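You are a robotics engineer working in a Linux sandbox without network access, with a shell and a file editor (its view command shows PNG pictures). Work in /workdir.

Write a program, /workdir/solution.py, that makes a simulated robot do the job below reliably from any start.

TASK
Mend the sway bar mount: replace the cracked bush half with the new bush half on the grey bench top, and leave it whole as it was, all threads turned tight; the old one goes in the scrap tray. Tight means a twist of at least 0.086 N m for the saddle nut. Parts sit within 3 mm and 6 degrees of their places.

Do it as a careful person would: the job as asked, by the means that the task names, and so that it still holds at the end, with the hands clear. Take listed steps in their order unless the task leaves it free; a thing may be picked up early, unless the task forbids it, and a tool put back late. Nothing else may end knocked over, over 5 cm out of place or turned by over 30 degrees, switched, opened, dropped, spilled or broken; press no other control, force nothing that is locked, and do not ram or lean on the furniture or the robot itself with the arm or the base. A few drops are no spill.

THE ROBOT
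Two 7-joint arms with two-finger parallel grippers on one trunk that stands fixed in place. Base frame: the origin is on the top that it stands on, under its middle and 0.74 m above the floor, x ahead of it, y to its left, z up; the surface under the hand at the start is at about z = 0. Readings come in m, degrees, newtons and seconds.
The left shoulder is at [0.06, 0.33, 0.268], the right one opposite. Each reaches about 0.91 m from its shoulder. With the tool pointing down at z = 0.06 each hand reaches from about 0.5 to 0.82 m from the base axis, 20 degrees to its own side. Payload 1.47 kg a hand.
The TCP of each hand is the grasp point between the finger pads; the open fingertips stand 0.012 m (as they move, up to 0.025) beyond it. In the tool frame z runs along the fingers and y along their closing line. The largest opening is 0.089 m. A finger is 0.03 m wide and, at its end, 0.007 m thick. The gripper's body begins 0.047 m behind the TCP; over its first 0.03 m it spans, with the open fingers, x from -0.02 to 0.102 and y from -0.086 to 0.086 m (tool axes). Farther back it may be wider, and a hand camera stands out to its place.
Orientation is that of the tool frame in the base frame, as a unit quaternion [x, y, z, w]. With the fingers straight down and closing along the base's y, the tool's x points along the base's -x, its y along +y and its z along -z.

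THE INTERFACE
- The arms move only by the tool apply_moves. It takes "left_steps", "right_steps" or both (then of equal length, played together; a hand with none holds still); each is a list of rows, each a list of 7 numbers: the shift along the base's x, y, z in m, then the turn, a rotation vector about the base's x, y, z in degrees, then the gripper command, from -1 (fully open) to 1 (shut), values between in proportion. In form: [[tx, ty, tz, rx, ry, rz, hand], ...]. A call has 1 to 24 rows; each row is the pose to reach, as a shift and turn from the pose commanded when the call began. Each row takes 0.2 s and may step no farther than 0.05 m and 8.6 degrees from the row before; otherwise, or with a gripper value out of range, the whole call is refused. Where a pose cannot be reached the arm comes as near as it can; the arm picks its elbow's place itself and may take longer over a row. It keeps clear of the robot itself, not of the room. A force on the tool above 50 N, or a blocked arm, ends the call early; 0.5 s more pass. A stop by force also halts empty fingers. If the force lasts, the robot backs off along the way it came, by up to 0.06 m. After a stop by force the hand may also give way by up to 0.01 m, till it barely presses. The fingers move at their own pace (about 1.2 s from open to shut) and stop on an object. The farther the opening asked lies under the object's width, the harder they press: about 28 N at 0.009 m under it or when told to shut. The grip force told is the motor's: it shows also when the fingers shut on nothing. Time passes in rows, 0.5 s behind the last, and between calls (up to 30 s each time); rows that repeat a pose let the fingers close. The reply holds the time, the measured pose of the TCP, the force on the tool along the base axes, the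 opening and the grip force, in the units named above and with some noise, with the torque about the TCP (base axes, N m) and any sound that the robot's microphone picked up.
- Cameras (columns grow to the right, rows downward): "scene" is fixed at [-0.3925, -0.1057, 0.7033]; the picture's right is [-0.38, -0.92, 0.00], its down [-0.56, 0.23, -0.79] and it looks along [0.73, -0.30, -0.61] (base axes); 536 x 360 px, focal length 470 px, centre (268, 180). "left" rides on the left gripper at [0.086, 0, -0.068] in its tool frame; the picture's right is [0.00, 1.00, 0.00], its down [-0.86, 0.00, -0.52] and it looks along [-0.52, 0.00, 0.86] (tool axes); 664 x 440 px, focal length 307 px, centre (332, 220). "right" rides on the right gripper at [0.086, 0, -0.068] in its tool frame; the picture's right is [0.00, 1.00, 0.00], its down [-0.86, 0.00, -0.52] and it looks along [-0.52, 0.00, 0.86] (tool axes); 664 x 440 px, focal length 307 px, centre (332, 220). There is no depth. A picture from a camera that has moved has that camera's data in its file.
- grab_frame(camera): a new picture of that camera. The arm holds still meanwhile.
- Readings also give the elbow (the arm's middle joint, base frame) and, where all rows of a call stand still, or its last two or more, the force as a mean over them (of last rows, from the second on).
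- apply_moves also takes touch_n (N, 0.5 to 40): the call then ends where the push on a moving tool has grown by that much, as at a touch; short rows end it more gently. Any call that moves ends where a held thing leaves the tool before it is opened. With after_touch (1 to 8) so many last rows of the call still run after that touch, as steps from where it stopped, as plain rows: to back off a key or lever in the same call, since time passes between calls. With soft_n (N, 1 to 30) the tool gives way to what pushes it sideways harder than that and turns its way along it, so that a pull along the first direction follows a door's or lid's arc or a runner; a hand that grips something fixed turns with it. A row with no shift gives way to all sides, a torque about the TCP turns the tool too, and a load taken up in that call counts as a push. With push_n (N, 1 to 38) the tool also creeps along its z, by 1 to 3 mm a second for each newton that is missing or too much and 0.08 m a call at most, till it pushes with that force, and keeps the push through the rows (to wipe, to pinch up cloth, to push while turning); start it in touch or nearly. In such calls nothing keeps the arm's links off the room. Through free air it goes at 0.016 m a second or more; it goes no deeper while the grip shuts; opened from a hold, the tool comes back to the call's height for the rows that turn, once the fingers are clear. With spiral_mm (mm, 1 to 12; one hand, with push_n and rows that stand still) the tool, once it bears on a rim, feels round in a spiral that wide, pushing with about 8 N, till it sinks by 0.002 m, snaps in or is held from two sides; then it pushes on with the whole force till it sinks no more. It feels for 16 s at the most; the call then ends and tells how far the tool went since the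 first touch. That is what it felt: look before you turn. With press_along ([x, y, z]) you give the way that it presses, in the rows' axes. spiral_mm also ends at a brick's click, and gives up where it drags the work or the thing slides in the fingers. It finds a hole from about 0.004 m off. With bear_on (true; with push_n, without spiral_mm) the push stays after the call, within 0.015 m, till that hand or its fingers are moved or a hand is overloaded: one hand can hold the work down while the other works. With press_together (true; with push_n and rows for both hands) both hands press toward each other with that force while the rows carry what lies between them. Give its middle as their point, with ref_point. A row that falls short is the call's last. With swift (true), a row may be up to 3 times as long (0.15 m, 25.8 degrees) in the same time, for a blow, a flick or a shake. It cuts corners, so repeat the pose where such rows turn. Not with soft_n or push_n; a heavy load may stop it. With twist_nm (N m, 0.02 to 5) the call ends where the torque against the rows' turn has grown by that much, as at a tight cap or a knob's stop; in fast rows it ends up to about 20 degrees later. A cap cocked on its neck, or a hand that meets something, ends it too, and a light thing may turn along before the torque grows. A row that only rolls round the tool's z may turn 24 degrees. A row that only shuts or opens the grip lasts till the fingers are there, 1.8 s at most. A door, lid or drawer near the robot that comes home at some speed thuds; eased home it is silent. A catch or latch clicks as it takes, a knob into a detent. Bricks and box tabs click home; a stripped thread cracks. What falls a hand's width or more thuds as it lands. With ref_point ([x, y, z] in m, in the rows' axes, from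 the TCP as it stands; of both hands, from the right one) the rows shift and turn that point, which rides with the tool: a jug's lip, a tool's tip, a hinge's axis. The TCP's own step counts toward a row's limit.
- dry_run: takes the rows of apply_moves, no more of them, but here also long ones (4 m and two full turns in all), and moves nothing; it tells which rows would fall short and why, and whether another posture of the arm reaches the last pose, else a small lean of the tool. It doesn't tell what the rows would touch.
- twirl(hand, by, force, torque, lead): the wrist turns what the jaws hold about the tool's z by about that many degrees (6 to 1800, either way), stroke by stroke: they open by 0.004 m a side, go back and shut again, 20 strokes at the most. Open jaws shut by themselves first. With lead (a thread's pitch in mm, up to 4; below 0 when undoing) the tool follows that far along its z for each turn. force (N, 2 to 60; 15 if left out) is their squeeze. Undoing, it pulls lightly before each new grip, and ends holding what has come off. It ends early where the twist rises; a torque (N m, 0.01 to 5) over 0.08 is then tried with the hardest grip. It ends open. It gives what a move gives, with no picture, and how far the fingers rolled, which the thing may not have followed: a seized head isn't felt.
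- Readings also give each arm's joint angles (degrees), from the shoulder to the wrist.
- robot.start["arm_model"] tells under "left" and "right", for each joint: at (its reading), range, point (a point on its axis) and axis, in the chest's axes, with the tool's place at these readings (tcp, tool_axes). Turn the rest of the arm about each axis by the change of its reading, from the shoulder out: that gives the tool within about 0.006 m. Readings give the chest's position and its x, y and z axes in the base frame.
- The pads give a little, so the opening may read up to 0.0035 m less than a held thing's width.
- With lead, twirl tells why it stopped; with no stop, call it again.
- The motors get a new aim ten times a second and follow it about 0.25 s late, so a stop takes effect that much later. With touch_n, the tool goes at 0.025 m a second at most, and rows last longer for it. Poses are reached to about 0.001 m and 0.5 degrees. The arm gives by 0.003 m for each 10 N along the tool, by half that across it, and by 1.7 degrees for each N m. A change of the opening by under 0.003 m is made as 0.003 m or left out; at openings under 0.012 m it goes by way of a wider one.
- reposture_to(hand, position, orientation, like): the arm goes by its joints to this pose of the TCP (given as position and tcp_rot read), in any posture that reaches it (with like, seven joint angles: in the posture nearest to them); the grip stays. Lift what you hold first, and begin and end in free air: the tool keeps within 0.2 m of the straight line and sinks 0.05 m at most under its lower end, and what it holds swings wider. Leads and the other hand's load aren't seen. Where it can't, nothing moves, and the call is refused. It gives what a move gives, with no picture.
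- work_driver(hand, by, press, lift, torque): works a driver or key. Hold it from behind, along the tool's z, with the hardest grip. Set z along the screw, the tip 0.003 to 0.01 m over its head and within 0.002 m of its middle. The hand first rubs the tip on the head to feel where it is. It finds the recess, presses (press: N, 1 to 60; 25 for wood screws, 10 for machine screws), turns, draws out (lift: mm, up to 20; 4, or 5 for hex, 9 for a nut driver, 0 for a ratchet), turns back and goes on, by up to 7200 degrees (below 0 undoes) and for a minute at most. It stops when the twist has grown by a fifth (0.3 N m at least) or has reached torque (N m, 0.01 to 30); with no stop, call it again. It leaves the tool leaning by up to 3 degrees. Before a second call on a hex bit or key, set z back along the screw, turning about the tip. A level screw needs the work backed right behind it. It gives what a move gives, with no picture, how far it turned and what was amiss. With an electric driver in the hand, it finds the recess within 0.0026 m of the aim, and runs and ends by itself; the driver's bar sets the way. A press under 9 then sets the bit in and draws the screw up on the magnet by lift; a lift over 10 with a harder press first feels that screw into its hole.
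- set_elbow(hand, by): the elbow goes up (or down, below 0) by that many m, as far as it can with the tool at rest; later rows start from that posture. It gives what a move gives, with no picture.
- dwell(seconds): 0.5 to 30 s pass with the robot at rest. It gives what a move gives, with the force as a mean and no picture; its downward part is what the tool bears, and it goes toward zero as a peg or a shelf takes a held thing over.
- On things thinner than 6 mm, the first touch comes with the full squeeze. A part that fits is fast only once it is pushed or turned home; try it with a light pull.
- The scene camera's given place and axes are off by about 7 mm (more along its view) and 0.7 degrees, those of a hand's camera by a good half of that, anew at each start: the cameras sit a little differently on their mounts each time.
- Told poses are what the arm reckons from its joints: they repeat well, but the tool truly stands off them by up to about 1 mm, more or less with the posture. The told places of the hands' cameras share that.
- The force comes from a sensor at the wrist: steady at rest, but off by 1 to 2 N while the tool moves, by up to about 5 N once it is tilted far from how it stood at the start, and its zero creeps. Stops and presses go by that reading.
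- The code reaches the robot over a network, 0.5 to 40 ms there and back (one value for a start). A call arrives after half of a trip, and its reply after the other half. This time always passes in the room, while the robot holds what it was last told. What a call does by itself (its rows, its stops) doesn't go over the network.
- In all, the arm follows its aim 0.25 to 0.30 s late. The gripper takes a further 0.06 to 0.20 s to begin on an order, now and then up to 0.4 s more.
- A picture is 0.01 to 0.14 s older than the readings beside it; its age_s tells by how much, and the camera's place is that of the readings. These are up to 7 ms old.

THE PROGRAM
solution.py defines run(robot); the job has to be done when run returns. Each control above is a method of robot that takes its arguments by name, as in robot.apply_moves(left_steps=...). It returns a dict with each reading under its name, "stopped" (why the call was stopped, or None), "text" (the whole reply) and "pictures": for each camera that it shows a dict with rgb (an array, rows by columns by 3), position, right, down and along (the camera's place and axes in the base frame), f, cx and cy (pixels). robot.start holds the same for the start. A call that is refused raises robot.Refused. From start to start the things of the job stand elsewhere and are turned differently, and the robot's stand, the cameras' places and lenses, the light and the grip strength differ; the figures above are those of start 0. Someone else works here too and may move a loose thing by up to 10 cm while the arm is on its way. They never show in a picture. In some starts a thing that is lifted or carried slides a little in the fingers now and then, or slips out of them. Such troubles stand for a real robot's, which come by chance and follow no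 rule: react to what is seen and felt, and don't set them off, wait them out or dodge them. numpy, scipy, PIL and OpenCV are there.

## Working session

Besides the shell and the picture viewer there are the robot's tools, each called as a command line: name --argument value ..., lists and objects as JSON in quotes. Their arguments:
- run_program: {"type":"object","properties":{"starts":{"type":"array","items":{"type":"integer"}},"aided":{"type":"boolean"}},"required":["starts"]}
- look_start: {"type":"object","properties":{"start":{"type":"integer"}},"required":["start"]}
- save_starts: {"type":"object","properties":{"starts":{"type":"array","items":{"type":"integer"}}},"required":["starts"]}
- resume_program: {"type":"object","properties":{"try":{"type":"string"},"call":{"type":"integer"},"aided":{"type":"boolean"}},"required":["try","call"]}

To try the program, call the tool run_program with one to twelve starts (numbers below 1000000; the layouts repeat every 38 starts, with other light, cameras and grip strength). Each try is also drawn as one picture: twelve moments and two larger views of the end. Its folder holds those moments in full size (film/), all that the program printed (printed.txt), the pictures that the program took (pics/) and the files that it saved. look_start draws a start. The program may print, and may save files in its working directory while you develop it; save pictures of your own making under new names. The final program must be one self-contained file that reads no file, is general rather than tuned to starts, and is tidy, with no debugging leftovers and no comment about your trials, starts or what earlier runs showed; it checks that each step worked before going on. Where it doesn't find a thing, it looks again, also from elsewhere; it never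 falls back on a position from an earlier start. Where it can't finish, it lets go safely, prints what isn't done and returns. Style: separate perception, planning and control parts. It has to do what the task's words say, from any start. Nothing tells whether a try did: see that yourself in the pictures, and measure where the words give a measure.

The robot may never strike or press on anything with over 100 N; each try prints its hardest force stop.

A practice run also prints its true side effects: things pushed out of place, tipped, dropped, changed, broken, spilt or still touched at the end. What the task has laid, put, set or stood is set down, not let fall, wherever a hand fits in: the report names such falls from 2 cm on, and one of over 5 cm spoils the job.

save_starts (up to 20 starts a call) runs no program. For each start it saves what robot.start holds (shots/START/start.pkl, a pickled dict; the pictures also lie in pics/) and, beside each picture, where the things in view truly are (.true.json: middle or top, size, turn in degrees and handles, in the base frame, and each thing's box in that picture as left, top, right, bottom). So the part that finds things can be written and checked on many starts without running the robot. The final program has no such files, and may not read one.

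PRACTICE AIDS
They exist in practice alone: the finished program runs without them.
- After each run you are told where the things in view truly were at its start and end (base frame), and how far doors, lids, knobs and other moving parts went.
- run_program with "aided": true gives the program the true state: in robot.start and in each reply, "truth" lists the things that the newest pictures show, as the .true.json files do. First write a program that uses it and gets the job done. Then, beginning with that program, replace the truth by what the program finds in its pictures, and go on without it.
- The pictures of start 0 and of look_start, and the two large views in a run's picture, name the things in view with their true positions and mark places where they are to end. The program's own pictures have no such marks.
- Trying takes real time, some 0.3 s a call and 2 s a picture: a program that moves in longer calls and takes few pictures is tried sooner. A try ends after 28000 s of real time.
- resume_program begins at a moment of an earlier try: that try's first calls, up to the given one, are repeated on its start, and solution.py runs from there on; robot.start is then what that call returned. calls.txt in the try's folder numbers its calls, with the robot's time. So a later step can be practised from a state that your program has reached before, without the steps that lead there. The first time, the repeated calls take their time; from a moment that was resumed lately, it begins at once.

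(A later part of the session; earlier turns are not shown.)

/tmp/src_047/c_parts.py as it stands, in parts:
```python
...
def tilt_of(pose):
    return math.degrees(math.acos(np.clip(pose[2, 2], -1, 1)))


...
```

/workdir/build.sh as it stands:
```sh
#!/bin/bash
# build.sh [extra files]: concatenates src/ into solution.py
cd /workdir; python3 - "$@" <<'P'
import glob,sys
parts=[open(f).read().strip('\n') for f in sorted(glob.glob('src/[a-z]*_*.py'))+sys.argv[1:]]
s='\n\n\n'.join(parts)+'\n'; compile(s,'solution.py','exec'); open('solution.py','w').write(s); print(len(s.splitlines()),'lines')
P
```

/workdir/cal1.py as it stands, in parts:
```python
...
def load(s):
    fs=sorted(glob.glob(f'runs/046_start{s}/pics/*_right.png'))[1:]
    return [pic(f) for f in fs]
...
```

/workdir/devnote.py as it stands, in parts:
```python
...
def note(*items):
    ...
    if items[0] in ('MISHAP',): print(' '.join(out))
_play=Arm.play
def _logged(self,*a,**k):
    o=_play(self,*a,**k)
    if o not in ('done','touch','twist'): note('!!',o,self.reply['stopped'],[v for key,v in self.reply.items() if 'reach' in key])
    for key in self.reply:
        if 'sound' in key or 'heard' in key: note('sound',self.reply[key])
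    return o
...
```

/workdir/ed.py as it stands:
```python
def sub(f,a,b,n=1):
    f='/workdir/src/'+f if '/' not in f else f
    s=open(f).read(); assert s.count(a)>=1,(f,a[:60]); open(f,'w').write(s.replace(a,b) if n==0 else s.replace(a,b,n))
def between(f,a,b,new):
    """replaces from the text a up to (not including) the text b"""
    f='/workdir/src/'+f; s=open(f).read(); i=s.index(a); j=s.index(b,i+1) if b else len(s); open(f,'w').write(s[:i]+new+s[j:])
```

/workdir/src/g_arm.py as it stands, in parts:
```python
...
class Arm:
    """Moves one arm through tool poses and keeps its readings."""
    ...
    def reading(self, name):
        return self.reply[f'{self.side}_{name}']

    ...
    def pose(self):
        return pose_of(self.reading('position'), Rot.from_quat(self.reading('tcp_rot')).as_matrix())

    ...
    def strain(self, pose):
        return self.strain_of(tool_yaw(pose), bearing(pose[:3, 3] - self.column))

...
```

```bash
cd /workdir && for s in 7 23 24 25 26 28 30 31; do echo "== $s"; grep -E "^measured (new|bar|upper|clamp)|^in line|^grip new|^!!" runs/049_start$s/log.txt | sed 's/\[ *0.2[0-9]* .* e0/e0/' | cut -c1-200; done
```

```text
== 7
grip new half 0.0422 24.4 [-0.2, 0.2, 1.6] -80.2978 [-0.1, 0.5, 1.7]
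in line [-0.4, 0.5, 10.6] [0.9, -0.1, -0.1]
in line [-0.5, 0.3, 11.3] [0.4236, 0.0523, 0.0275]
measured new half e0.75 c0.98 n329 s0.83 [-0.3046, 0.1682, 0.2376] [0.9, -1.1, -0.3]
measured bar e0.80 c0.99 n466 s0.86 [-0.5, -0.3, -1.4] [-0.4, 4.6, 0.0]
measured upper half e0.67 c0.98 n300 s0.78 [-0.7, -0.3, -2.4] [0.1, -3.3, -0.2]
measured clamp e0.80 c0.99 n449 s0.86 [-1.0, -0.5, -1.1] [0.1084, 0.0047, -0.0015]
measured bar e0.82 c0.99 n360 s0.87 [-0.1, -0.6, -2.3] [-0.2, 9.6, 0.5]
measured bar e0.76 c0.99 n357 s0.84 [-1.1, -0.1, -1.8] [-0.9, 4.8, 0.2]
== 23
!! short None ['row 5 (row 5: joint 1, 5 at its end (1 is at the shoulder); short by 0.003 m and 1.0 degrees)']
grip new half 0.0416 24.7 [-0.2, 0.2, 2.1] 67.1412 [0.4, -0.1, 1.6]
in line [-0.5, -0.3, 11.0] [0.0463, 0.3427, 0.3538]
measured new half e0.82 c1.00 n329 s0.88 [0.4476, -0.269, 0.1545] [1.0, 0.3, 0.0]
measured bar e0.79 c0.97 n468 s0.85 [0.1, -0.8, -1.5] [0.1, 4.6, -0.1]
measured upper half e0.76 c0.99 n289 s0.84 [-0.2, 0.2, -2.0] [0.4, -2.5, -0.1]
measured clamp e0.85 c0.98 n453 s0.90 [-0.1, 0.8, -0.2] [0.6, -0.0, 0.0]
measured bar e0.77 c0.99 n351 s0.84 [-0.4, -1.0, -1.3] [0.4, 7.3, -0.2]
measured bar e0.81 c0.99 n353 s0.87 [-0.4, 0.4, -1.7] [-0.1, 4.0, 0.1]
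== 24
grip new half 0.04 25.7 [-0.1, -1.1, 2.4] -83.1818 [0.7, 0.5, 1.4]
in line [-0.8, 0.7, 10.9] [0.1881, 0.058, -0.3498]
in line [0.1, -0.3, 10.9] [0.1352, -0.0092, -0.3514]
measured new half e0.85 c0.99 n326 s0.90 [-0.4, -0.7, -0.4] [0.5143, -0.0029, -0.548]
measured bar e0.85 c0.99 n457 s0.89 [0.1, -1.4, -1.6] [-0.2, 5.2, 0.0]
measured bar e0.82 c0.99 n456 s0.88 [-0.0, -0.3, -1.7] [-0.4, 4.7, 0.0]
measured upper half e0.83 c0.98 n294 s0.88 [0.1, -0.5, -2.4] [-0.0157, 0.5115, -0.2068]
measured clamp e0.90 c0.98 n452 s0.93 [0.2981, -0.306, -0.4159] [0.2778, 0.0649, 0.01]
measured bar e0.84 c0.99 n350 s0.89 [-0.2, -0.0, -2.0] [-0.3, 5.0, 0.2]
measured bar e0.85 c0.99 n347 s0.90 [-0.5, 0.0, -2.1] [-0.3, 5.4, 0.1]
measured bar e0.85 c0.99 n340 s0.90 [-0.4, 1.3, -2.4] [-0.3, 6.3, 0.3]
measured bar e0.85 c0.99 n344 s0.90 [-0.3, 0.9, -1.9] [-0.3, 4.6, 0.0]
== 25
grip new half 0.0402 25.2 [-0.0, -0.0, 2.5] -67.531 [0.7, -0.3, 1.5]
in line [0.3, 0.1, 10.7] [0.2232, -0.2148, 0.0119]
measured new half e0.87 c0.99 n330 s0.91 [0.4129, -0.1633, 0.0988] [0.3, -0.6, 0.7]
!! short None ['row 3 (row 3: joint 1, 5 at its end (1 is at the shoulder); short by 0.012 m and 1.0 degrees)']
measured bar e0.82 c0.98 n473 s0.87 [0.4, 0.3, -1.7] [-0.2, -5.3, -0.0]
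measured upper half e0.86 c0.99 n295 s0.90 [0.6, 0.1, -2.5] [-0.0, 1.0, -0.1]
measured clamp e0.91 c0.99 n458 s0.93 [-0.4, 0.6, 0.3] [0.1962, -0.0535, -0.1409]
measured bar e0.85 c0.99 n355 s0.89 [-0.3, 0.6, -1.4] [0.1, -8.4, 0.1]
measured bar e0.84 c1.00 n352 s0.89 [-0.1, 0.7, -1.1] [-0.2, -4.1, 0.1]
== 26
grip new half 0.0418 24.6 [0.1, 0.7, 3.3] -25.0025 [0.4, -0.4, 1.5]
in line [0.1, 0.1, 10.4] [0.1841, 0.0563, -0.06]
measured new half e0.87 c0.99 n330 s0.91 [0.3, -0.8, -0.5] [0.5486, -0.052, -0.0184]
measured bar e0.86 c0.96 n470 s0.89 [-0.0, -0.6, -1.4] [-0.4, 5.9, 0.1]
measured upper half e0.85 c1.00 n288 s0.90 [-0.4, 0.3, -2.2] [0.1, -2.1, -0.3]
measured clamp e0.90 c0.99 n448 s0.93 [0.0, 0.6, 0.3] [0.1234, 0.0535, 0.0732]
measured bar e0.89 c1.00 n351 s0.92 [-0.3, -0.6, -1.3] [0.2, 6.6, 0.0]
measured bar e0.88 c1.00 n354 s0.92 [-0.2, -0.2, -1.2] [-0.3, 3.8, 0.1]
== 28
!! short None ['row 4 (row 4: joint 1, 5 at its end (1 is at the shoulder); short by 0.003 m and 1.0 degrees)']
!! lost stopped in row 5 (right hand): the held thing left the tool; the commanded pose is now the measured one []
grip new half 0.0415 24.7 [-0.1, -0.3, 1.9] 76.202 [0.1, 0.1, 1.5]
in line [0.6, -0.7, 11.5] [-0.3272, 0.241, 0.1112]
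in line [-0.5, -0.3, 11.4] [0.0734, 0.1206, 0.1173]
measured new half e0.88 c0.96 n329 s0.90 [-0.3217, -0.1029, -0.5799] [0.5095, 0.1865, -0.0164]
measured bar e0.87 c0.97 n453 s0.91 [0.1, -0.4, -1.3] [-0.1, 4.7, 0.1]
measured upper half e0.77 c0.95 n291 s0.83 [-0.3, 0.3, -2.2] [0.1, -2.6, -0.4]
measured clamp e0.87 c0.99 n452 s0.91 [0.5, 0.8, -0.0] [0.2312, -0.1842, -0.2501]
measured bar e0.85 c0.98 n362 s0.89 [0.2, -0.3, -1.6] [0.0, 6.0, -0.1]
measured bar e0.88 c1.00 n361 s0.92 [0.0, 0.5, -1.6] [-0.1, 3.7, -0.0]
== 30
grip new half 0.0405 24.9 [-0.2, -0.2, 2.2] 26.863 [0.3, 0.3, 1.7]
in line [-0.3, -0.9, 10.7] [-0.1867, -0.0404, 0.5125]
in line [0.3, -0.2, 10.8] [-0.305, -0.0447, 0.5431]
measured new half e0.88 c0.99 n326 s0.92 [-0.315, -0.2393, -0.5124] [0.7, -0.1, -0.2]
measured bar e0.85 c1.00 n456 s0.90 [0.1, 0.3, -1.6] [-0.3, 4.8, 0.1]
measured upper half e0.83 c1.00 n288 s0.88 [-0.9, 1.2, -2.4] [0.2, -3.2, -0.3]
measured clamp e0.89 c0.99 n456 s0.92 [0.0, 1.0, 0.1] [0.382, -0.0281, -0.1687]
measured bar e0.87 c0.98 n356 s0.91 [-0.3, 0.2, -1.7] [0.2, 7.1, -0.1]
measured bar e0.88 c1.00 n348 s0.92 [0.0, 0.4, -1.7] [-0.2, 4.5, 0.0]
== 31
grip new half 0.0399 24.6 [-0.3, 0.5, 3.3] 34.7935 [0.1, -0.9, 1.5]
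in line [-0.1, 0.5, 10.9] [-0.2373, 0.0604, -0.0241]
measured new half e0.89 c0.98 n331 s0.92 [0.1943, -0.568, -0.349] [0.5344, 0.1588, -0.1027]
measured bar e0.86 c0.96 n471 s0.90 [-0.0, -1.0, -1.5] [-0.1, 5.2, 0.0]
measured upper half e0.83 c1.00 n310 s0.89 [-0.5, -0.5, -2.3] [-0.1, -1.9, -0.3]
measured clamp e0.90 c0.99 n455 s0.93 [0.4518, -0.0817, 0.0789] [0.187, -0.0438, -0.0691]
measured bar e0.86 c0.99 n357 s0.90 [0.0, -0.8, -1.7] [0.1, 8.7, 0.0]
measured bar e0.88 c0.99 n352 s0.91 [0.0, 0.1, -1.6] [-0.4, 3.9, 0.2]
```

```bash
cd /workdir && cat resume.py; cat truthio.py | head -30; python3 -c "
import json,glob
f=glob.glob('shots/*/pics/*right.true.json')[0]; print(f); print(json.dumps(json.load(open(f)))[:900])"; cat devdrop.py | head -40
```

```text
"""resume.py RUN STEP : builds solution.py that goes on from that step; prints the call number"""
import sys,glob,pickle,os,re
d=glob.glob(f'runs/{sys.argv[1]}*')[0]; k=int(sys.argv[2]); st=pickle.load(open(f'{d}/state{k}.pkl','rb'))
calls=[(int(l.split()[0]),float(l.split()[1]),l.split()[3]) for l in open(d+'/calls.txt')]
c=[n for n,t,w in calls if t<=st['clock']+.051 and w!='grab_frame' and w!='dry_run'][-1]
open('/tmp/res.py','w').write(f'''
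_steps=Job.steps
def _resumed(job):
    import pickle; st=pickle.loads({pickle.dumps(st)!r})
    job.scene.poses,job.scene.camera_error=st['poses'],st['err']
    job.arm.posture,job.arm.camera_mounts,job.arm.aim,job.arm.asked=st['posture'],st['mounts'],st['aim'],st['asked']
    return [(w,(f if {k}<=i<{sys.argv[3] if len(sys.argv)>3 else 99} else (lambda:None))) for i,(w,f) in enumerate(_steps(job))]
Job.steps=_resumed
_init=Arm.__init__
def _arm_init(self,robot,side):
    if 'arm_model' not in robot.start:
        robot.start['arm_model']={{'right':{{'point':[[.06,-.33,0]]}},'left':{{'point':[[.06,.33,0]]}}}}; robot.start.setdefault('chest position',[0,0,.268])
    _init(self,robot,side)
Arm.__init__=_arm_init
''')
os.system('./build.sh devnote.py /tmp/res.py'); print(os.path.basename(d),'call',c)
import json,glob,pickle,numpy as np
def things(s):
    out=[]
    for f in sorted(glob.glob(f'shots/{s}/pics/*.true.json')):
        for t in json.load(open(f))['things']:
            c=t.get('centre',t.get('top'))
            if not any(o['name']==t['name'] and o.get('centre',o.get('top'))==c for o in out): out.append(t)
    return out
def start(s): return pickle.load(open(f'shots/{s}/start.pkl','rb'))
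shots/3/pics/000_right.true.json
{"time_s": 0.0, "things": [{"name": "bush half", "centre": [0.248, -0.391, 0.014], "size": [0.065, 0.044, 0.029], "yaw": -146.0, "tilt": 0, "foot_top_z": [0.0, 0.029]}, {"name": "bar stub", "centre": [0.212, -0.255, 0.048], "size": [0.053, 0.124, 0.046], "yaw": -45.0, "tilt": 3, "foot_top_z": [0.024, 0.073]}, {"name": "bush half", "centre": [0.212, -0.255, 0.063], "size": [0.065, 0.044, 0.029], "yaw": -45.0, "tilt": 180, "foot_top_z": [0.049, 0.078]}, {"name": "saddle clamp", "centre": [0.212, -0.255, 0.066], "size": [0.164, 0.032, 0.034], "yaw": -45.0, "tilt": 0, "foot_top_z": [0.049, 0.083]}, {"name": "saddle nut", "centre": [0.165, -0.208, 0.061], "size": [0.021, 0.02, 0.013], "yaw": -45.0, "tilt": 0, "foot_top_z": [0.054, 0.067]}, {"name": "saddle nut", "centre": [0.259, -0.301, 0.061], "size": [0.021, 0.02, 0.013], "yaw": -45.0, "tilt": 0, "foot_top_z": [0.054, 0.067]}, {"name": "cr
import os as _os, pickle as _pk
_rng=np.random.default_rng(int.from_bytes(_os.urandom(4),'little')); _DROPS=[]
DROP_P,DROP_MAX=0.3,5
_carry=Hand.carry
def _truth(hand,name):
    word={'first nut':'saddle nut','second nut':'saddle nut','clamp':'saddle clamp','bar':'bar stub','cracked half':'cracked bush half'}.get(name,'bush half')
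    t=hand._shot.get('truth') or []
    t=t.get('things',t) if isinstance(t,dict) else t
    return [(o['centre'],o['yaw'],o['tilt']) for o in t if o['name']==word]
def _dropping(self,places_for):
    name=self.hold.name
    if len(_DROPS)>=DROP_MAX or _DROPS.count(name)>=1 or _rng.random()>DROP_P: return _carry(self,places_for)
    plan=self.planner.delivery(self.hold,places_for(self.hold),self.arm.aim,self.arm.wound)
    if not plan: return None
    place,route=plan
    self.lift_to(route[0])
    rows=filled([self.arm.aim]+thinned([self.arm.aim]+route),0.02,8.0)
    k=int(_rng.integers(0,len(rows)+1)); _DROPS.append(name)
    if k>3: self.expect(self.arm.follow(rows[:k-3],0.02))
    rows=(rows[max(k-3,0):k+1]+[rows[min(k,len(rows)-1)]]*2)
    n=min(k,3)//2
    self.arm.play(rows+rows[-1:]*4,[0]*n+[self.gape]*(len(rows)-n+4))
    self.arm.open_to(0)
    self.scene.poses[name]=self.arm.pose@self.hold.pose
    note('DROP',name,self.scene.middle(name))
    self.hold=None; self.missing=name
    self.arm.open_to(FULL_OPENING); self.withdraw()
    pics=[]; c=self.scene.middle(name)
    for z,strain in ((0.2,0),(0.2,70),(0.2,-70)):
        if self.go_to(self.view_over(c,z,strain)):
            self._shot=self.arm.robot.grab_frame(camera='right'); s=self._shot['pictures']['right']
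            pics.append((s,self.arm.picture(self.scene.camera_error,s).tool))
    tr=_truth(self,name); note('TRUTH',tr)
    _pk.dump(dict(name=name,pics=pics,poses=self.scene.poses,err=self.scene.camera_error,truth=tr),open(f'drop{len(_DROPS)}.pkl','wb'))
    raise Mishap(f'the {name} was dropped')
Hand.carry=_dropping
```

```bash
cd /workdir && tail -3 runs/049_start24/calls.txt && cat > solution.py <<'E'
def run(robot):
    for k in range(4):
        r=robot.grab_frame(camera='right')
        t=r['truth']; t=t.get('things',t) if isinstance(t,dict) else t
        for o in t:
            if 'half' in o['name'] or 'bar' in o['name']: print(k,{a:b for a,b in o.items() if a not in('box','boxes')})
        robot.dwell(seconds=3)
E
```

```text
429 786.2 s apply_moves
430 786.2 s grab_frame
431 787.5 s apply_moves
```

resume_program --try "049_start24" --call 430 --aided true

```text
start 24: the program ran to its end; ended at 800 s after 8 calls; force stops 0; side effects: none; picture: runs/050_start24/film.png
truly, at the start (base frame, m): bush half middle [0.25, -0.481, 0.014], turned -91.0 degrees; bar stub middle [0.212, -0.255, 0.048], turned -45.0 degrees; bush half middle [0.212, -0.255, 0.063], turned -45.0 degrees; saddle clamp middle [0.212, -0.255, 0.066], turned -45.0 degrees; saddle nut middle [0.165, -0.208, 0.061], turned -45.0 degrees; saddle nut middle [0.259, -0.301, 0.061], turned -45.0 degrees; cracked bush half middle [0.212, -0.255, 0.034], turned -45.0 degrees; tray top [0.427, -0.336, 0.004], turned -42.0 degrees; leaflet middle [0.522, -0.121, 0.133], turned -38.0 degrees; scrap tray middle [0.427, -0.336, 0.015], turned -42.0 degrees
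truly, at the end (base frame, m): bush half middle [0.212, -0.255, 0.032], turned 135.0 degrees; bar stub middle [0.213, -0.254, 0.047], turned -45.0 degrees; bush half middle [0.212, -0.255, 0.061], turned -45.0 degrees; saddle clamp middle [0.212, -0.255, 0.066], turned -45.0 degrees; saddle nut middle [0.165, -0.208, 0.061], turned 45.0 degrees; saddle nut middle [0.259, -0.301, 0.061], turned -83.0 degrees; cracked bush half middle [0.429, -0.337, 0.018], turned -60.0 degrees; tray top [0.427, -0.336, 0.004], turned -42.0 degrees; scrap tray middle [0.427, -0.336, 0.015], turned -42.0 degrees; leaflet middle [0.522, -0.121, 0.133], turned -38.0 degrees
0 {'name': 'bush half', 'centre': [0.212, -0.255, 0.032], 'size': [0.065, 0.044, 0.029], 'yaw': 135.0, 'tilt': 2, 'foot_top_z': [0.017, 0.047]}
0 {'name': 'bar stub', 'centre': [0.213, -0.254, 0.047], 'size': [0.053, 0.124, 0.046], 'yaw': -45.0, 'tilt': 4, 'foot_top_z': [0.022, 0.072]}
0 {'name': 'bush half', 'centre': [0.212, -0.255, 0.061], 'size': [0.065, 0.044, 0.029], 'yaw': -45.0, 'tilt': 178, 'foot_top_z': [0.046, 0.077]}
0 {'name': 'cracked bush half', 'centre': [0.429, -0.337, 0.018], 'size': [0.065, 0.044, 0.029], 'yaw': -60.0, 'tilt': 0, 'foot_top_z': [0.004, 0.033]}
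1 {'name': 'bush half', 'centre': [0.212, -0.255, 0.032], 'size': [0.065, 0.044, 0.029], 'yaw': 135.0, 'tilt': 2, 'foot_top_z': [0.017, 0.047]}
1 {'name': 'bar stub', 'centre': [0.213, -0.254, 0.047], 'size': [0.053, 0.124, 0.046], 'yaw': -45.0, 'tilt': 4, 'foot_top_z': [0.022, 0.072]}
1 {'name': 'bush half', 'centre': [0.212, -0.255, 0.061], 'size': [0.065, 0.044, 0.029], 'yaw': -45.0, 'tilt': 178, 'foot_top_z': [0.046, 0.077]}
1 {'name': 'cracked bush half', 'centre': [0.429, -0.337, 0.018], 'size': [0.065, 0.044, 0.029], 'yaw': -60.0, 'tilt': 0, 'foot_top_z': [0.004, 0.033]}
2 {'name': 'bush half', 'centre': [0.212, -0.255, 0.032], 'size': [0.065, 0.044, 0.029], 'yaw': 135.0, 'tilt': 2, 'foot_top_z': [0.017, 0.047]}
2 {'name': 'bar stub', 'centre': [0.213, -0.254, 0.047], 'size': [0.053, 0.124, 0.046], 'yaw': -45.0, 'tilt': 4, 'foot_top_z': [0.022, 0.072]}
2 {'name': 'bush half', 'centre': [0.212, -0.255, 0.061], 'size': [0.065, 0.044, 0.029], 'yaw': -45.0, 'tilt': 178, 'foot_top_z': [0.046, 0.077]}
2 {'name': 'cracked bush half', 'centre': [0.429, -0.337, 0.018], 'size': [0.065, 0.044, 0.029], 'yaw': -60.0, 'tilt': 0, 'foot_top_z': [0.004, 0.033]}
3 {'name': 'bush half', 'centre': [0.212, -0.255, 0.032], 'size': [0.065, 0.044, 0.029], 'yaw': 135.0, 'tilt': 2, 'foot_top_z': [0.017, 0.047]}
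3 {'name': 'bar stub', 'centre': [0.213, -0.254, 0.047], 'size': [0.053, 0.124, 0.046], 'yaw': -45.0, 'tilt': 4, 'foot_top_z': [0.022, 0.072]}
3 {'name': 'bush half', 'centre': [0.212, -0.255, 0.061], 'size': [0.065, 0.044, 0.029], 'yaw': -45.0, 'tilt': 178, 'foot_top_z': [0.046, 0.077]}
3 {'name': 'cracked bush half', 'centre': [0.429, -0.337, 0.018], 'size': [0.065, 0.044, 0.029], 'yaw': -60.0, 'tilt': 0, 'foot_top_z': [0.004, 0.033]}
```

```bash
cd /workdir && ./build.sh devnote.py; for s in 23 25 28; do echo "== $s"; grep -n -B7 -A9 "!! short" runs/049_start$s/log.txt | grep -v "pic t" | cut -c1-210; done
```

```text
2223 lines
== 23
78-down touch [0.4, -0.7, -0.6] [0.0, 0.0, 0.6]
80-upper half [ 4.535e-01 -3.292e-01 -2.000e-04] y40.6 t180.0 e0.81 c0.98 n178 s0.86
81-STEP take the bar off 311.1 7
83-stand [ 2.123e-01 -2.545e-01 -1.000e-04] y-44.5 t0.1 e0.75 c0.83 n402 s0.77 [-0.7, -1.0, -0.1, -1.2, -0.2, 5.1]
84-bar [ 0.2129 -0.2542  0.0478] y-44.7 t3.2 e0.75 c0.99 n243 s0.83
85:!! short None ['row 5 (row 5: joint 1, 5 at its end (1 is at the shoulder); short by 0.003 m and 1.0 degrees)']
86-MISHAP a move ended as short
87-no: [0.199, -0.2404, 0.0817] -18 snag
88-no: [0.2268, -0.268, 0.0817] -5 right hand would fall short: row 2, 3, 4, 5 (row 2: joint 1, 5 at its end (1 is at the shoulder); short by 0.018 m and 28.0 degrees; another posture of the arm reaches the las
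89-no: [0.2268, -0.268, 0.0817] -5 right hand would fall short: row 2, 3, 4, 5 (row 2: joint 1, 5 at its end (1 is at the shoulder); short by 0.012 m and 14.0 degrees; another posture of the arm reaches the las
90-no: [0.2268, -0.268, 0.0817] -5 right hand would fall short: row 1, 2, 3, 4, 5 (row 1: joint 1, 5 at its end (1 is at the shoulder); short by 0.009 m and 12.0 degrees; another posture of the arm reaches the 
91-no: [0.2268, -0.268, 0.0817] -5 right hand would fall short: row 1, 2, 3, 4, 5, 6 (row 1: joint 1, 5 at its end (1 is at the shoulder); short by 0.01 m and 7.0 degrees; another posture of the arm reaches the
93-stand [ 0.2136 -0.2544  0.    ] y-44.7 t0.2 e0.73 c0.90 n228 s0.78 [1.3, 0.1, 0.1, -0.8, -1.9, -3.3]
94-bar [ 0.2128 -0.2534  0.0476] y-44.3 t3.9 e0.83 c0.96 n209 s0.88
== 25
120-no: [0.5303, -0.3073, 0.0566] 37 right hand would fall short: row 7, 8 (row 7: joint 6 at its end (1 is at the shoulder); short by 0.016 m and 2.0 degrees; another posture of the arm reaches the last pose)
121-no: [0.5303, -0.3073, 0.0566] 37 right hand would fall short: row 8, 9 (row 8: joint 6 at its end (1 is at the shoulder); short by 0.016 m and 2.0 degrees; another posture of the arm reaches the last pose)
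122-no: [0.5303, -0.3073, 0.0566] 37 right hand would fall short: row 9, 10 (row 9: joint 6 at its end (1 is at the shoulder); short by 0.016 m and 2.0 degrees; another posture of the arm reaches the last pose)
123-no: [0.5303, -0.3073, 0.0566] 37 right hand would fall short: row 2, 3, 4, 5, 6, 7, 8, 9, 10 (row 2: joint 1, 6 at its end (1 is at the shoulder); short by 0.03 m and 2.0 degrees; another posture of the arm
125-bar [ 0.5118 -0.3003  0.0225] y-19.8 t0.9 e0.75 c1.00 n214 s0.83
126-grip bar 0.0612 27.4 [-0.1, 0.7, 2.6] 35.3552 [0.0, 0.4, 0.8]
127:!! short None ['row 3 (row 3: joint 1, 5 at its end (1 is at the shoulder); short by 0.012 m and 1.0 degrees)']
128-MISHAP a move ended as short
129-no: [0.1973, -0.2402, 0.0828] -18 snag
130-no: [0.2255, -0.2684, 0.0833] -5 right hand would fall short: row 1, 2, 3, 4, 5, 6 (row 1: joint 1, 5 at its end (1 is at the shoulder); short by 0.008 m and 0.0 degrees; another posture of the arm reaches 
131-no: [0.2255, -0.2684, 0.0833] -5 right hand would fall short: row 1, 2, 3, 4, 5, 6 (row 1: joint 1, 5 at its end (1 is at the shoulder); short by 0.008 m and 0.0 degrees; another posture of the arm reaches 
132-no: [0.1978, -0.2407, 0.0832] 162 right hand would fall short: row 1, 2, 3, 4, 5, 6 (row 1: joint 1, 5 at its end (1 is at the shoulder); short by 0.007 m and 16.0 degrees; another posture of the arm reache
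133-no: [0.2261, -0.269, 0.0828] 175 right hand would fall short: row 1, 2, 3, 4, 5, 6, 7, 8, 9 (row 1: joint 1, 5 at its end (1 is at the shoulder); short by 0.003 m and 7.0 degrees; another posture of the arm
134-no: [0.2261, -0.269, 0.0828] 175 right hand would fall short: row 1, 2, 3, 4, 5, 6, 7 (row 1: joint 1, 5 at its end (1 is at the shoulder); short by 0.006 m and 22.0 degrees; another posture of the arm reac
136-held bar [ 0.5116 -0.2999  0.0331] y-20.1 t0.3 e0.83 c0.99 n186 s0.88 0.0612 [0.4, 0.1, 0.1, 1.7, -2.3, 4.4]
== 28
76-down touch [0.8, -0.6, 0.0] [-0.3, 0.1, 0.4]
78-upper half [ 4.831e-01 -2.999e-01 -2.000e-04] y40.1 t180.0 e0.87 c0.94 n177 s0.90
79-STEP take the bar off 302.8 7
81-stand [ 2.119e-01 -2.544e-01  1.000e-04] y-45.1 t0.1 e0.77 c0.84 n402 s0.79 [-0.2, -0.1, 0.1, 1.2, 0.7, 0.0]
82-bar [ 0.2122 -0.2545  0.048 ] y-45.1 t3.0 e0.81 c0.99 n240 s0.87
83:!! short None ['row 4 (row 4: joint 1, 5 at its end (1 is at the shoulder); short by 0.003 m and 1.0 degrees)']
84-MISHAP a move ended as short
85-no: [0.1984, -0.2407, 0.0819] -18 snag
86-no: [0.226, -0.2684, 0.0819] -5 right hand would fall short: row 2, 3, 4, 5 (row 2: joint 1, 5 at its end (1 is at the shoulder); short by 0.018 m and 29.0 degrees; another posture of the arm reaches the las
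87-no: [0.226, -0.2684, 0.0819] -5 right hand would fall short: row 2, 3, 4, 5 (row 2: joint 1, 5 at its end (1 is at the shoulder); short by 0.012 m and 14.0 degrees; another posture of the arm reaches the las
88-no: [0.226, -0.2684, 0.0819] -5 right hand would fall short: row 1, 2, 3, 4, 5 (row 1: joint 1, 5 at its end (1 is at the shoulder); short by 0.009 m and 12.0 degrees; another posture of the arm reaches the 
89-no: [0.226, -0.2684, 0.0819] -5 right hand would fall short: row 1, 2, 3, 4, 5, 6 (row 1: joint 1, 5 at its end (1 is at the shoulder); short by 0.011 m and 7.0 degrees; another posture of the arm reaches th
91-stand [ 0.2116 -0.2545  0.0003] y-44.9 t0.1 e0.76 c0.87 n234 s0.79 [-0.3, -0.1, 0.3, -1.9, -1.3, 2.7]
92-bar [ 0.2113 -0.2541  0.0483] y-44.9 t3.7 e0.87 c0.95 n212 s0.90
```

```bash
cd /workdir && python3 - <<'E'
from ed import *
sub('/workdir/devnote.py',"    for key in self.reply:\n","    if JOINTS or o not in ('done','touch','twist'): note('J',self.side,self.pose[:3,3],round(180-tilt_of(self.pose)),round(self.strain(self.pose)),self.reading('joint angles'))\n    for key in self.reply:\n")
sub('/workdir/devnote.py',"_play=Arm.play","JOINTS=False\n_play=Arm.play")
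E
python3 resume.py 049_start23 5 8; echo "JOINTS=True" >> solution.py
```

```text
2240 lines
049_start23 call 99
```

resume_program --try "049_start23" --call 99

```text
start 23: the program ran to its end; ended at 325 s after 63 calls; force stops 0; side effects: none; picture: runs/051_start23/film.png
truly, at the start (base frame, m): bush half middle [0.301, -0.395, 0.014], turned 82.0 degrees; bar stub middle [0.212, -0.255, 0.048], turned -45.0 degrees; bush half middle [0.212, -0.255, 0.063], turned -45.0 degrees; saddle clamp middle [0.212, -0.255, 0.066], turned -45.0 degrees; saddle nut middle [0.165, -0.208, 0.061], turned -45.0 degrees; saddle nut middle [0.259, -0.301, 0.061], turned -45.0 degrees; cracked bush half middle [0.212, -0.255, 0.034], turned -45.0 degrees; tray top [0.454, -0.482, 0.004], turned 49.0 degrees; leaflet middle [0.377, -0.083, 0.133], turned -29.0 degrees; scrap tray middle [0.454, -0.482, 0.015], turned 49.0 degrees
truly, at the end (base frame, m): 
Stopped: there is no place to lay the bar. Not done: take the bar off; lay the cracked half in the tray; fit the new half; fit the bar; fit the upper half; fit the clamp; tighten the first nut; tighten the second nut; check the mount.
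```

```bash
cd /workdir && grep -v "pic t" runs/051_start23/log.txt | cut -c1-200 | sed -n 5,120p
```

```text
STEP take the second nut off 259.1 4
STEP take the clamp off 259.1 5
J right [0.2124, -0.2539, 0.1124] 0 79 [103.4, -41.3, -53.2, 160.6, 139.8, -54.8, -141.1]
stand [ 2.13e-01 -2.54e-01  1.00e-04] y-44.8 t0.0 e0.64 c0.95 n283 s0.75 [0.1, 0.1, 0.2, -2.0, 1.7, -2.1]
clamp [ 0.2129 -0.2539  0.0492] y-44.8 t0.0 e0.85 c0.99 n260 s0.90
J right [0.2126, -0.2538, 0.1125] 0 79 [103.4, -41.3, -53.3, 160.6, 139.8, -54.8, -141.1]
J right [0.2125, -0.2534, 0.0783] 0 79 [106.9, -35.5, -59.8, 162.9, 136.3, -46.3, -139.3]
J right [0.2124, -0.2534, 0.0783] 0 79 [106.9, -35.5, -59.9, 162.9, 136.3, -46.3, -139.4]
grip clamp 0.0691 27.6 [0.08, 0.07, 0.53] 78.7298 [-0.5131, 0.4582, 0.1942]
J right [0.213, -0.2535, 0.119] 0 79 [102.4, -41.4, -52.0, 159.9, 141.1, -55.8, -142.2]
J right [0.2749, -0.4004, 0.0702] 0 -8 [73.3, -16.5, -80.8, 149.4, 152.1, -36.4, -78.1]
J right [0.2425, -0.4635, 0.0392] 0 -34 [74.6, -14.9, -100.8, 150.4, 150.1, -30.0, -50.1]
held clamp [ 0.2422 -0.4636  0.0105] y140.1 t0.3 e0.80 c1.00 n279 s0.86 0.0691 [0.3, 0.1, -0.2, -3.8, 5.0, -0.0]
J right [0.2428, -0.4633, 0.0394] 1 -34 [73.5, -14.9, -99.9, 150.5, 150.4, -29.7, -50.9]
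J right [0.2425, -0.4631, 0.0291] 1 -34 [79.0, -16.0, -104.8, 151.3, 146.7, -28.1, -46.7]
down touch [-0.5, 0.6, 0.2] [-0.1, 0.2, -2.4]
J right [0.2425, -0.4631, 0.0291] 1 -34 [79.0, -16.0, -104.8, 151.3, 146.7, -28.1, -46.7]
J right [0.243, -0.4633, 0.0749] 1 -34 [51.7, -17.0, -77.3, 149.5, 152.6, -37.0, -53.0]
clamp [ 2.422e-01 -4.635e-01  1.000e-04] y140.4 t0.0 e0.82 c1.00 n309 s0.88
STEP take the upper half off 285.4 6
J right [0.2302, -0.3187, 0.1127] 0 48 [81.4, -42.8, -53.1, 161.2, 138.7, -55.5, -108.6]
J right [0.2138, -0.2547, 0.1126] 1 79 [106.6, -46.2, -54.6, 161.7, 136.1, -57.8, -135.9]
stand [ 0.213  -0.2535 -0.    ] y-44.9 t0.0 e0.69 c0.96 n327 s0.78 [0.1, 0.6, -0.2, -0.4, -1.1, -1.3]
upper half [ 0.213  -0.2533  0.0486] y135.2 t179.9 e0.82 c1.00 n146 s0.88
J right [0.2133, -0.2536, 0.1127] 1 78 [106.7, -46.0, -54.6, 161.6, 136.2, -57.7, -135.7]
J right [0.2135, -0.2532, 0.0761] 1 78 [109.9, -40.2, -61.5, 164.3, 131.4, -48.8, -133.2]
J right [0.2134, -0.2534, 0.076] 0 78 [110.1, -40.0, -61.5, 164.3, 131.5, -48.8, -133.1]
grip upper half 0.0579 27.2 [0.19, 0.3, 0.32] 78.5787 [0.4421, -0.0759, -0.247]
J right [0.2133, -0.2533, 0.1097] 0 78 [107.1, -45.3, -55.1, 161.8, 135.9, -56.9, -135.4]
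J right [0.4541, -0.3282, 0.0366] 1 10 [140.7, -41.1, -124.5, 115.5, 132.9, -48.5, -86.5]
held upper half [ 0.4542 -0.3284  0.009 ] y40.2 t179.2 e0.78 c0.99 n142 s0.85 0.0579 [-0.1, -0.1, -0.0, 1.2, 1.2, -4.5]
J right [0.4534, -0.3291, 0.0268] 0 10 [141.1, -42.6, -125.1, 115.4, 131.7, -48.2, -85.8]
down touch [0.2352, -0.5007, -0.5842] [-0.1, -0.2, 1.7]
J right [0.4534, -0.3291, 0.0268] 0 10 [141.1, -42.6, -125.1, 115.4, 131.7, -48.2, -85.7]
J right [0.4535, -0.3289, 0.0787] 0 10 [136.3, -38.6, -118.8, 113.7, 137.0, -53.9, -90.0]
upper half [ 4.537e-01 -3.295e-01 -2.000e-04] y40.5 t180.0 e0.74 c0.97 n178 s0.82
STEP take the bar off 311.1 7
J right [0.1987, -0.2393, 0.1094] 30 -18 [174.1, 26.0, -104.9, 156.1, 175.4, -42.2, -66.1]
stand [ 0.2122 -0.2546 -0.    ] y-44.8 t0.1 e0.76 c0.83 n407 s0.78 [-0.8, -1.1, 0.0, -2.2, -0.2, 1.9]
bar [ 0.2126 -0.2543  0.0479] y-44.8 t3.4 e0.72 c0.99 n243 s0.81
J right [0.2018, -0.2401, 0.1077] 27 -18 [176.1, 24.0, -110.5, 156.5, 174.8, -41.3, -68.5]
J right [0.202, -0.24, 0.0813] 27 -18 [165.7, 18.1, -95.4, 157.4, 169.0, -36.4, -57.0]
J right [0.2007, -0.2399, 0.0834] 27 -18 [166.4, 17.9, -96.0, 157.2, 168.9, -37.1, -57.1]
grip bar 0.0608 27.8 [-3.7, -0.3, 6.6] -17.0056 [0.4, 2.0, 0.5]
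no: [0.3785, -0.571, 0.0572] -43 right hand would fall short: row 1 (row 1: joint 1, 5 at its end (1 is at the shoulder); short by 0.016 m and 0.0 degrees; another posture of the arm reaches the last 
no: [0.3785, -0.571, 0.0572] -43 right hand would fall short: row 1 (row 1: joint 1, 5 at its end (1 is at the shoulder); short by 0.016 m and 0.0 degrees; another posture of the arm reaches the last 
no: [0.4, -0.6, 0.1] -23 right hand would fall short: row 1 (row 1: joint 1, 5 at its end (1 is at the shoulder); short by 0.016 m and 0.0 degrees; another posture of the arm reaches the last pose)
no: [0.4, -0.6, 0.1] -23 right hand would fall short: row 1 (row 1: joint 1, 5 at its end (1 is at the shoulder); short by 0.016 m and 0.0 degrees; another posture of the arm reaches the last pose)
no: [0.3073, -0.2422, 0.0572] 100 right hand would fall short: row 1, 2, 3, 4, 5, 6, 7, 8, 9 (row 1: joint 1, 5 at its end (1 is at the shoulder); short by 0.017 m and 0.0 degrees; another posture of 
no: [0.3073, -0.2422, 0.0572] 100 right hand would fall short: row 1, 2, 3, 4, 5, 6, 7, 8, 9, 10, 11 (row 1: joint 1, 5 at its end (1 is at the shoulder); short by 0.019 m and 0.0 degrees; another pos
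no: [0.5382, -0.3372, 0.0572] 41 right hand would fall short: row 1 (row 1: joint 1, 5 at its end (1 is at the shoulder); short by 0.016 m and 0.0 degrees; another posture of the arm reaches the last 
no: [0.5382, -0.3372, 0.0572] 41 right hand would fall short: row 1, 2 (row 1: joint 1, 5 at its end (1 is at the shoulder); short by 0.016 m and 0.0 degrees; another posture of the arm reaches the la
no: [0.5868, -0.376, 0.0572] 25 right hand would fall short: row 1, 2 (row 1: joint 1, 5 at its end (1 is at the shoulder); short by 0.016 m and 0.0 degrees; another posture of the arm reaches the las
no: [0.5868, -0.376, 0.0572] 25 right hand would fall short: row 1, 2 (row 1: joint 1, 5 at its end (1 is at the shoulder); short by 0.016 m and 0.0 degrees; another posture of the arm reaches the las
no: [0.3785, -0.571, 0.0572] -43 right hand would fall short: row 1 (row 1: joint 1, 5 at its end (1 is at the shoulder); short by 0.016 m and 0.0 degrees; another posture of the arm reaches the last 
no: [0.3785, -0.571, 0.0572] -43 right hand would fall short: row 1 (row 1: joint 1, 5 at its end (1 is at the shoulder); short by 0.016 m and 0.0 degrees; another posture of the arm reaches the last 
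no: [0.4, -0.6, 0.1] -23 right hand would fall short: row 1 (row 1: joint 1, 5 at its end (1 is at the shoulder); short by 0.016 m and 0.0 degrees; another posture of the arm reaches the last pose)
no: [0.4, -0.6, 0.1] -23 right hand would fall short: row 1 (row 1: joint 1, 5 at its end (1 is at the shoulder); short by 0.016 m and 0.0 degrees; another posture of the arm reaches the last pose)
no: [0.3073, -0.2422, 0.0572] 100 right hand would fall short: row 1, 2, 3, 4, 5, 6, 7, 8, 9 (row 1: joint 1, 5 at its end (1 is at the shoulder); short by 0.017 m and 0.0 degrees; another posture of 
no: [0.3073, -0.2422, 0.0572] 100 right hand would fall short: row 1, 2, 3, 4, 5, 6, 7, 8, 9, 10, 11 (row 1: joint 1, 5 at its end (1 is at the shoulder); short by 0.019 m and 0.0 degrees; another pos
no: [0.5382, -0.3372, 0.0572] 41 right hand would fall short: row 1 (row 1: joint 1, 5 at its end (1 is at the shoulder); short by 0.016 m and 0.0 degrees; another posture of the arm reaches the last 
no: [0.5382, -0.3372, 0.0572] 41 right hand would fall short: row 1, 2 (row 1: joint 1, 5 at its end (1 is at the shoulder); short by 0.016 m and 0.0 degrees; another posture of the arm reaches the la
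no: [0.5868, -0.376, 0.0572] 25 right hand would fall short: row 1, 2 (row 1: joint 1, 5 at its end (1 is at the shoulder); short by 0.016 m and 0.0 degrees; another posture of the arm reaches the las
no: [0.5868, -0.376, 0.0572] 25 right hand would fall short: row 1, 2 (row 1: joint 1, 5 at its end (1 is at the shoulder); short by 0.016 m and 0.0 degrees; another posture of the arm reaches the las
J right [0.2009, -0.2397, 0.0835] 27 -18 [167.6, 17.2, -96.9, 157.4, 167.9, -37.1, -55.7]
J right [0.2022, -0.2404, 0.0833] 27 -18 [167.3, 17.1, -96.9, 157.4, 167.6, -37.0, -55.8]
J right [0.2026, -0.2395, 0.1088] 27 -18 [175.5, 24.3, -110.8, 156.1, 175.3, -41.6, -69.8]
```

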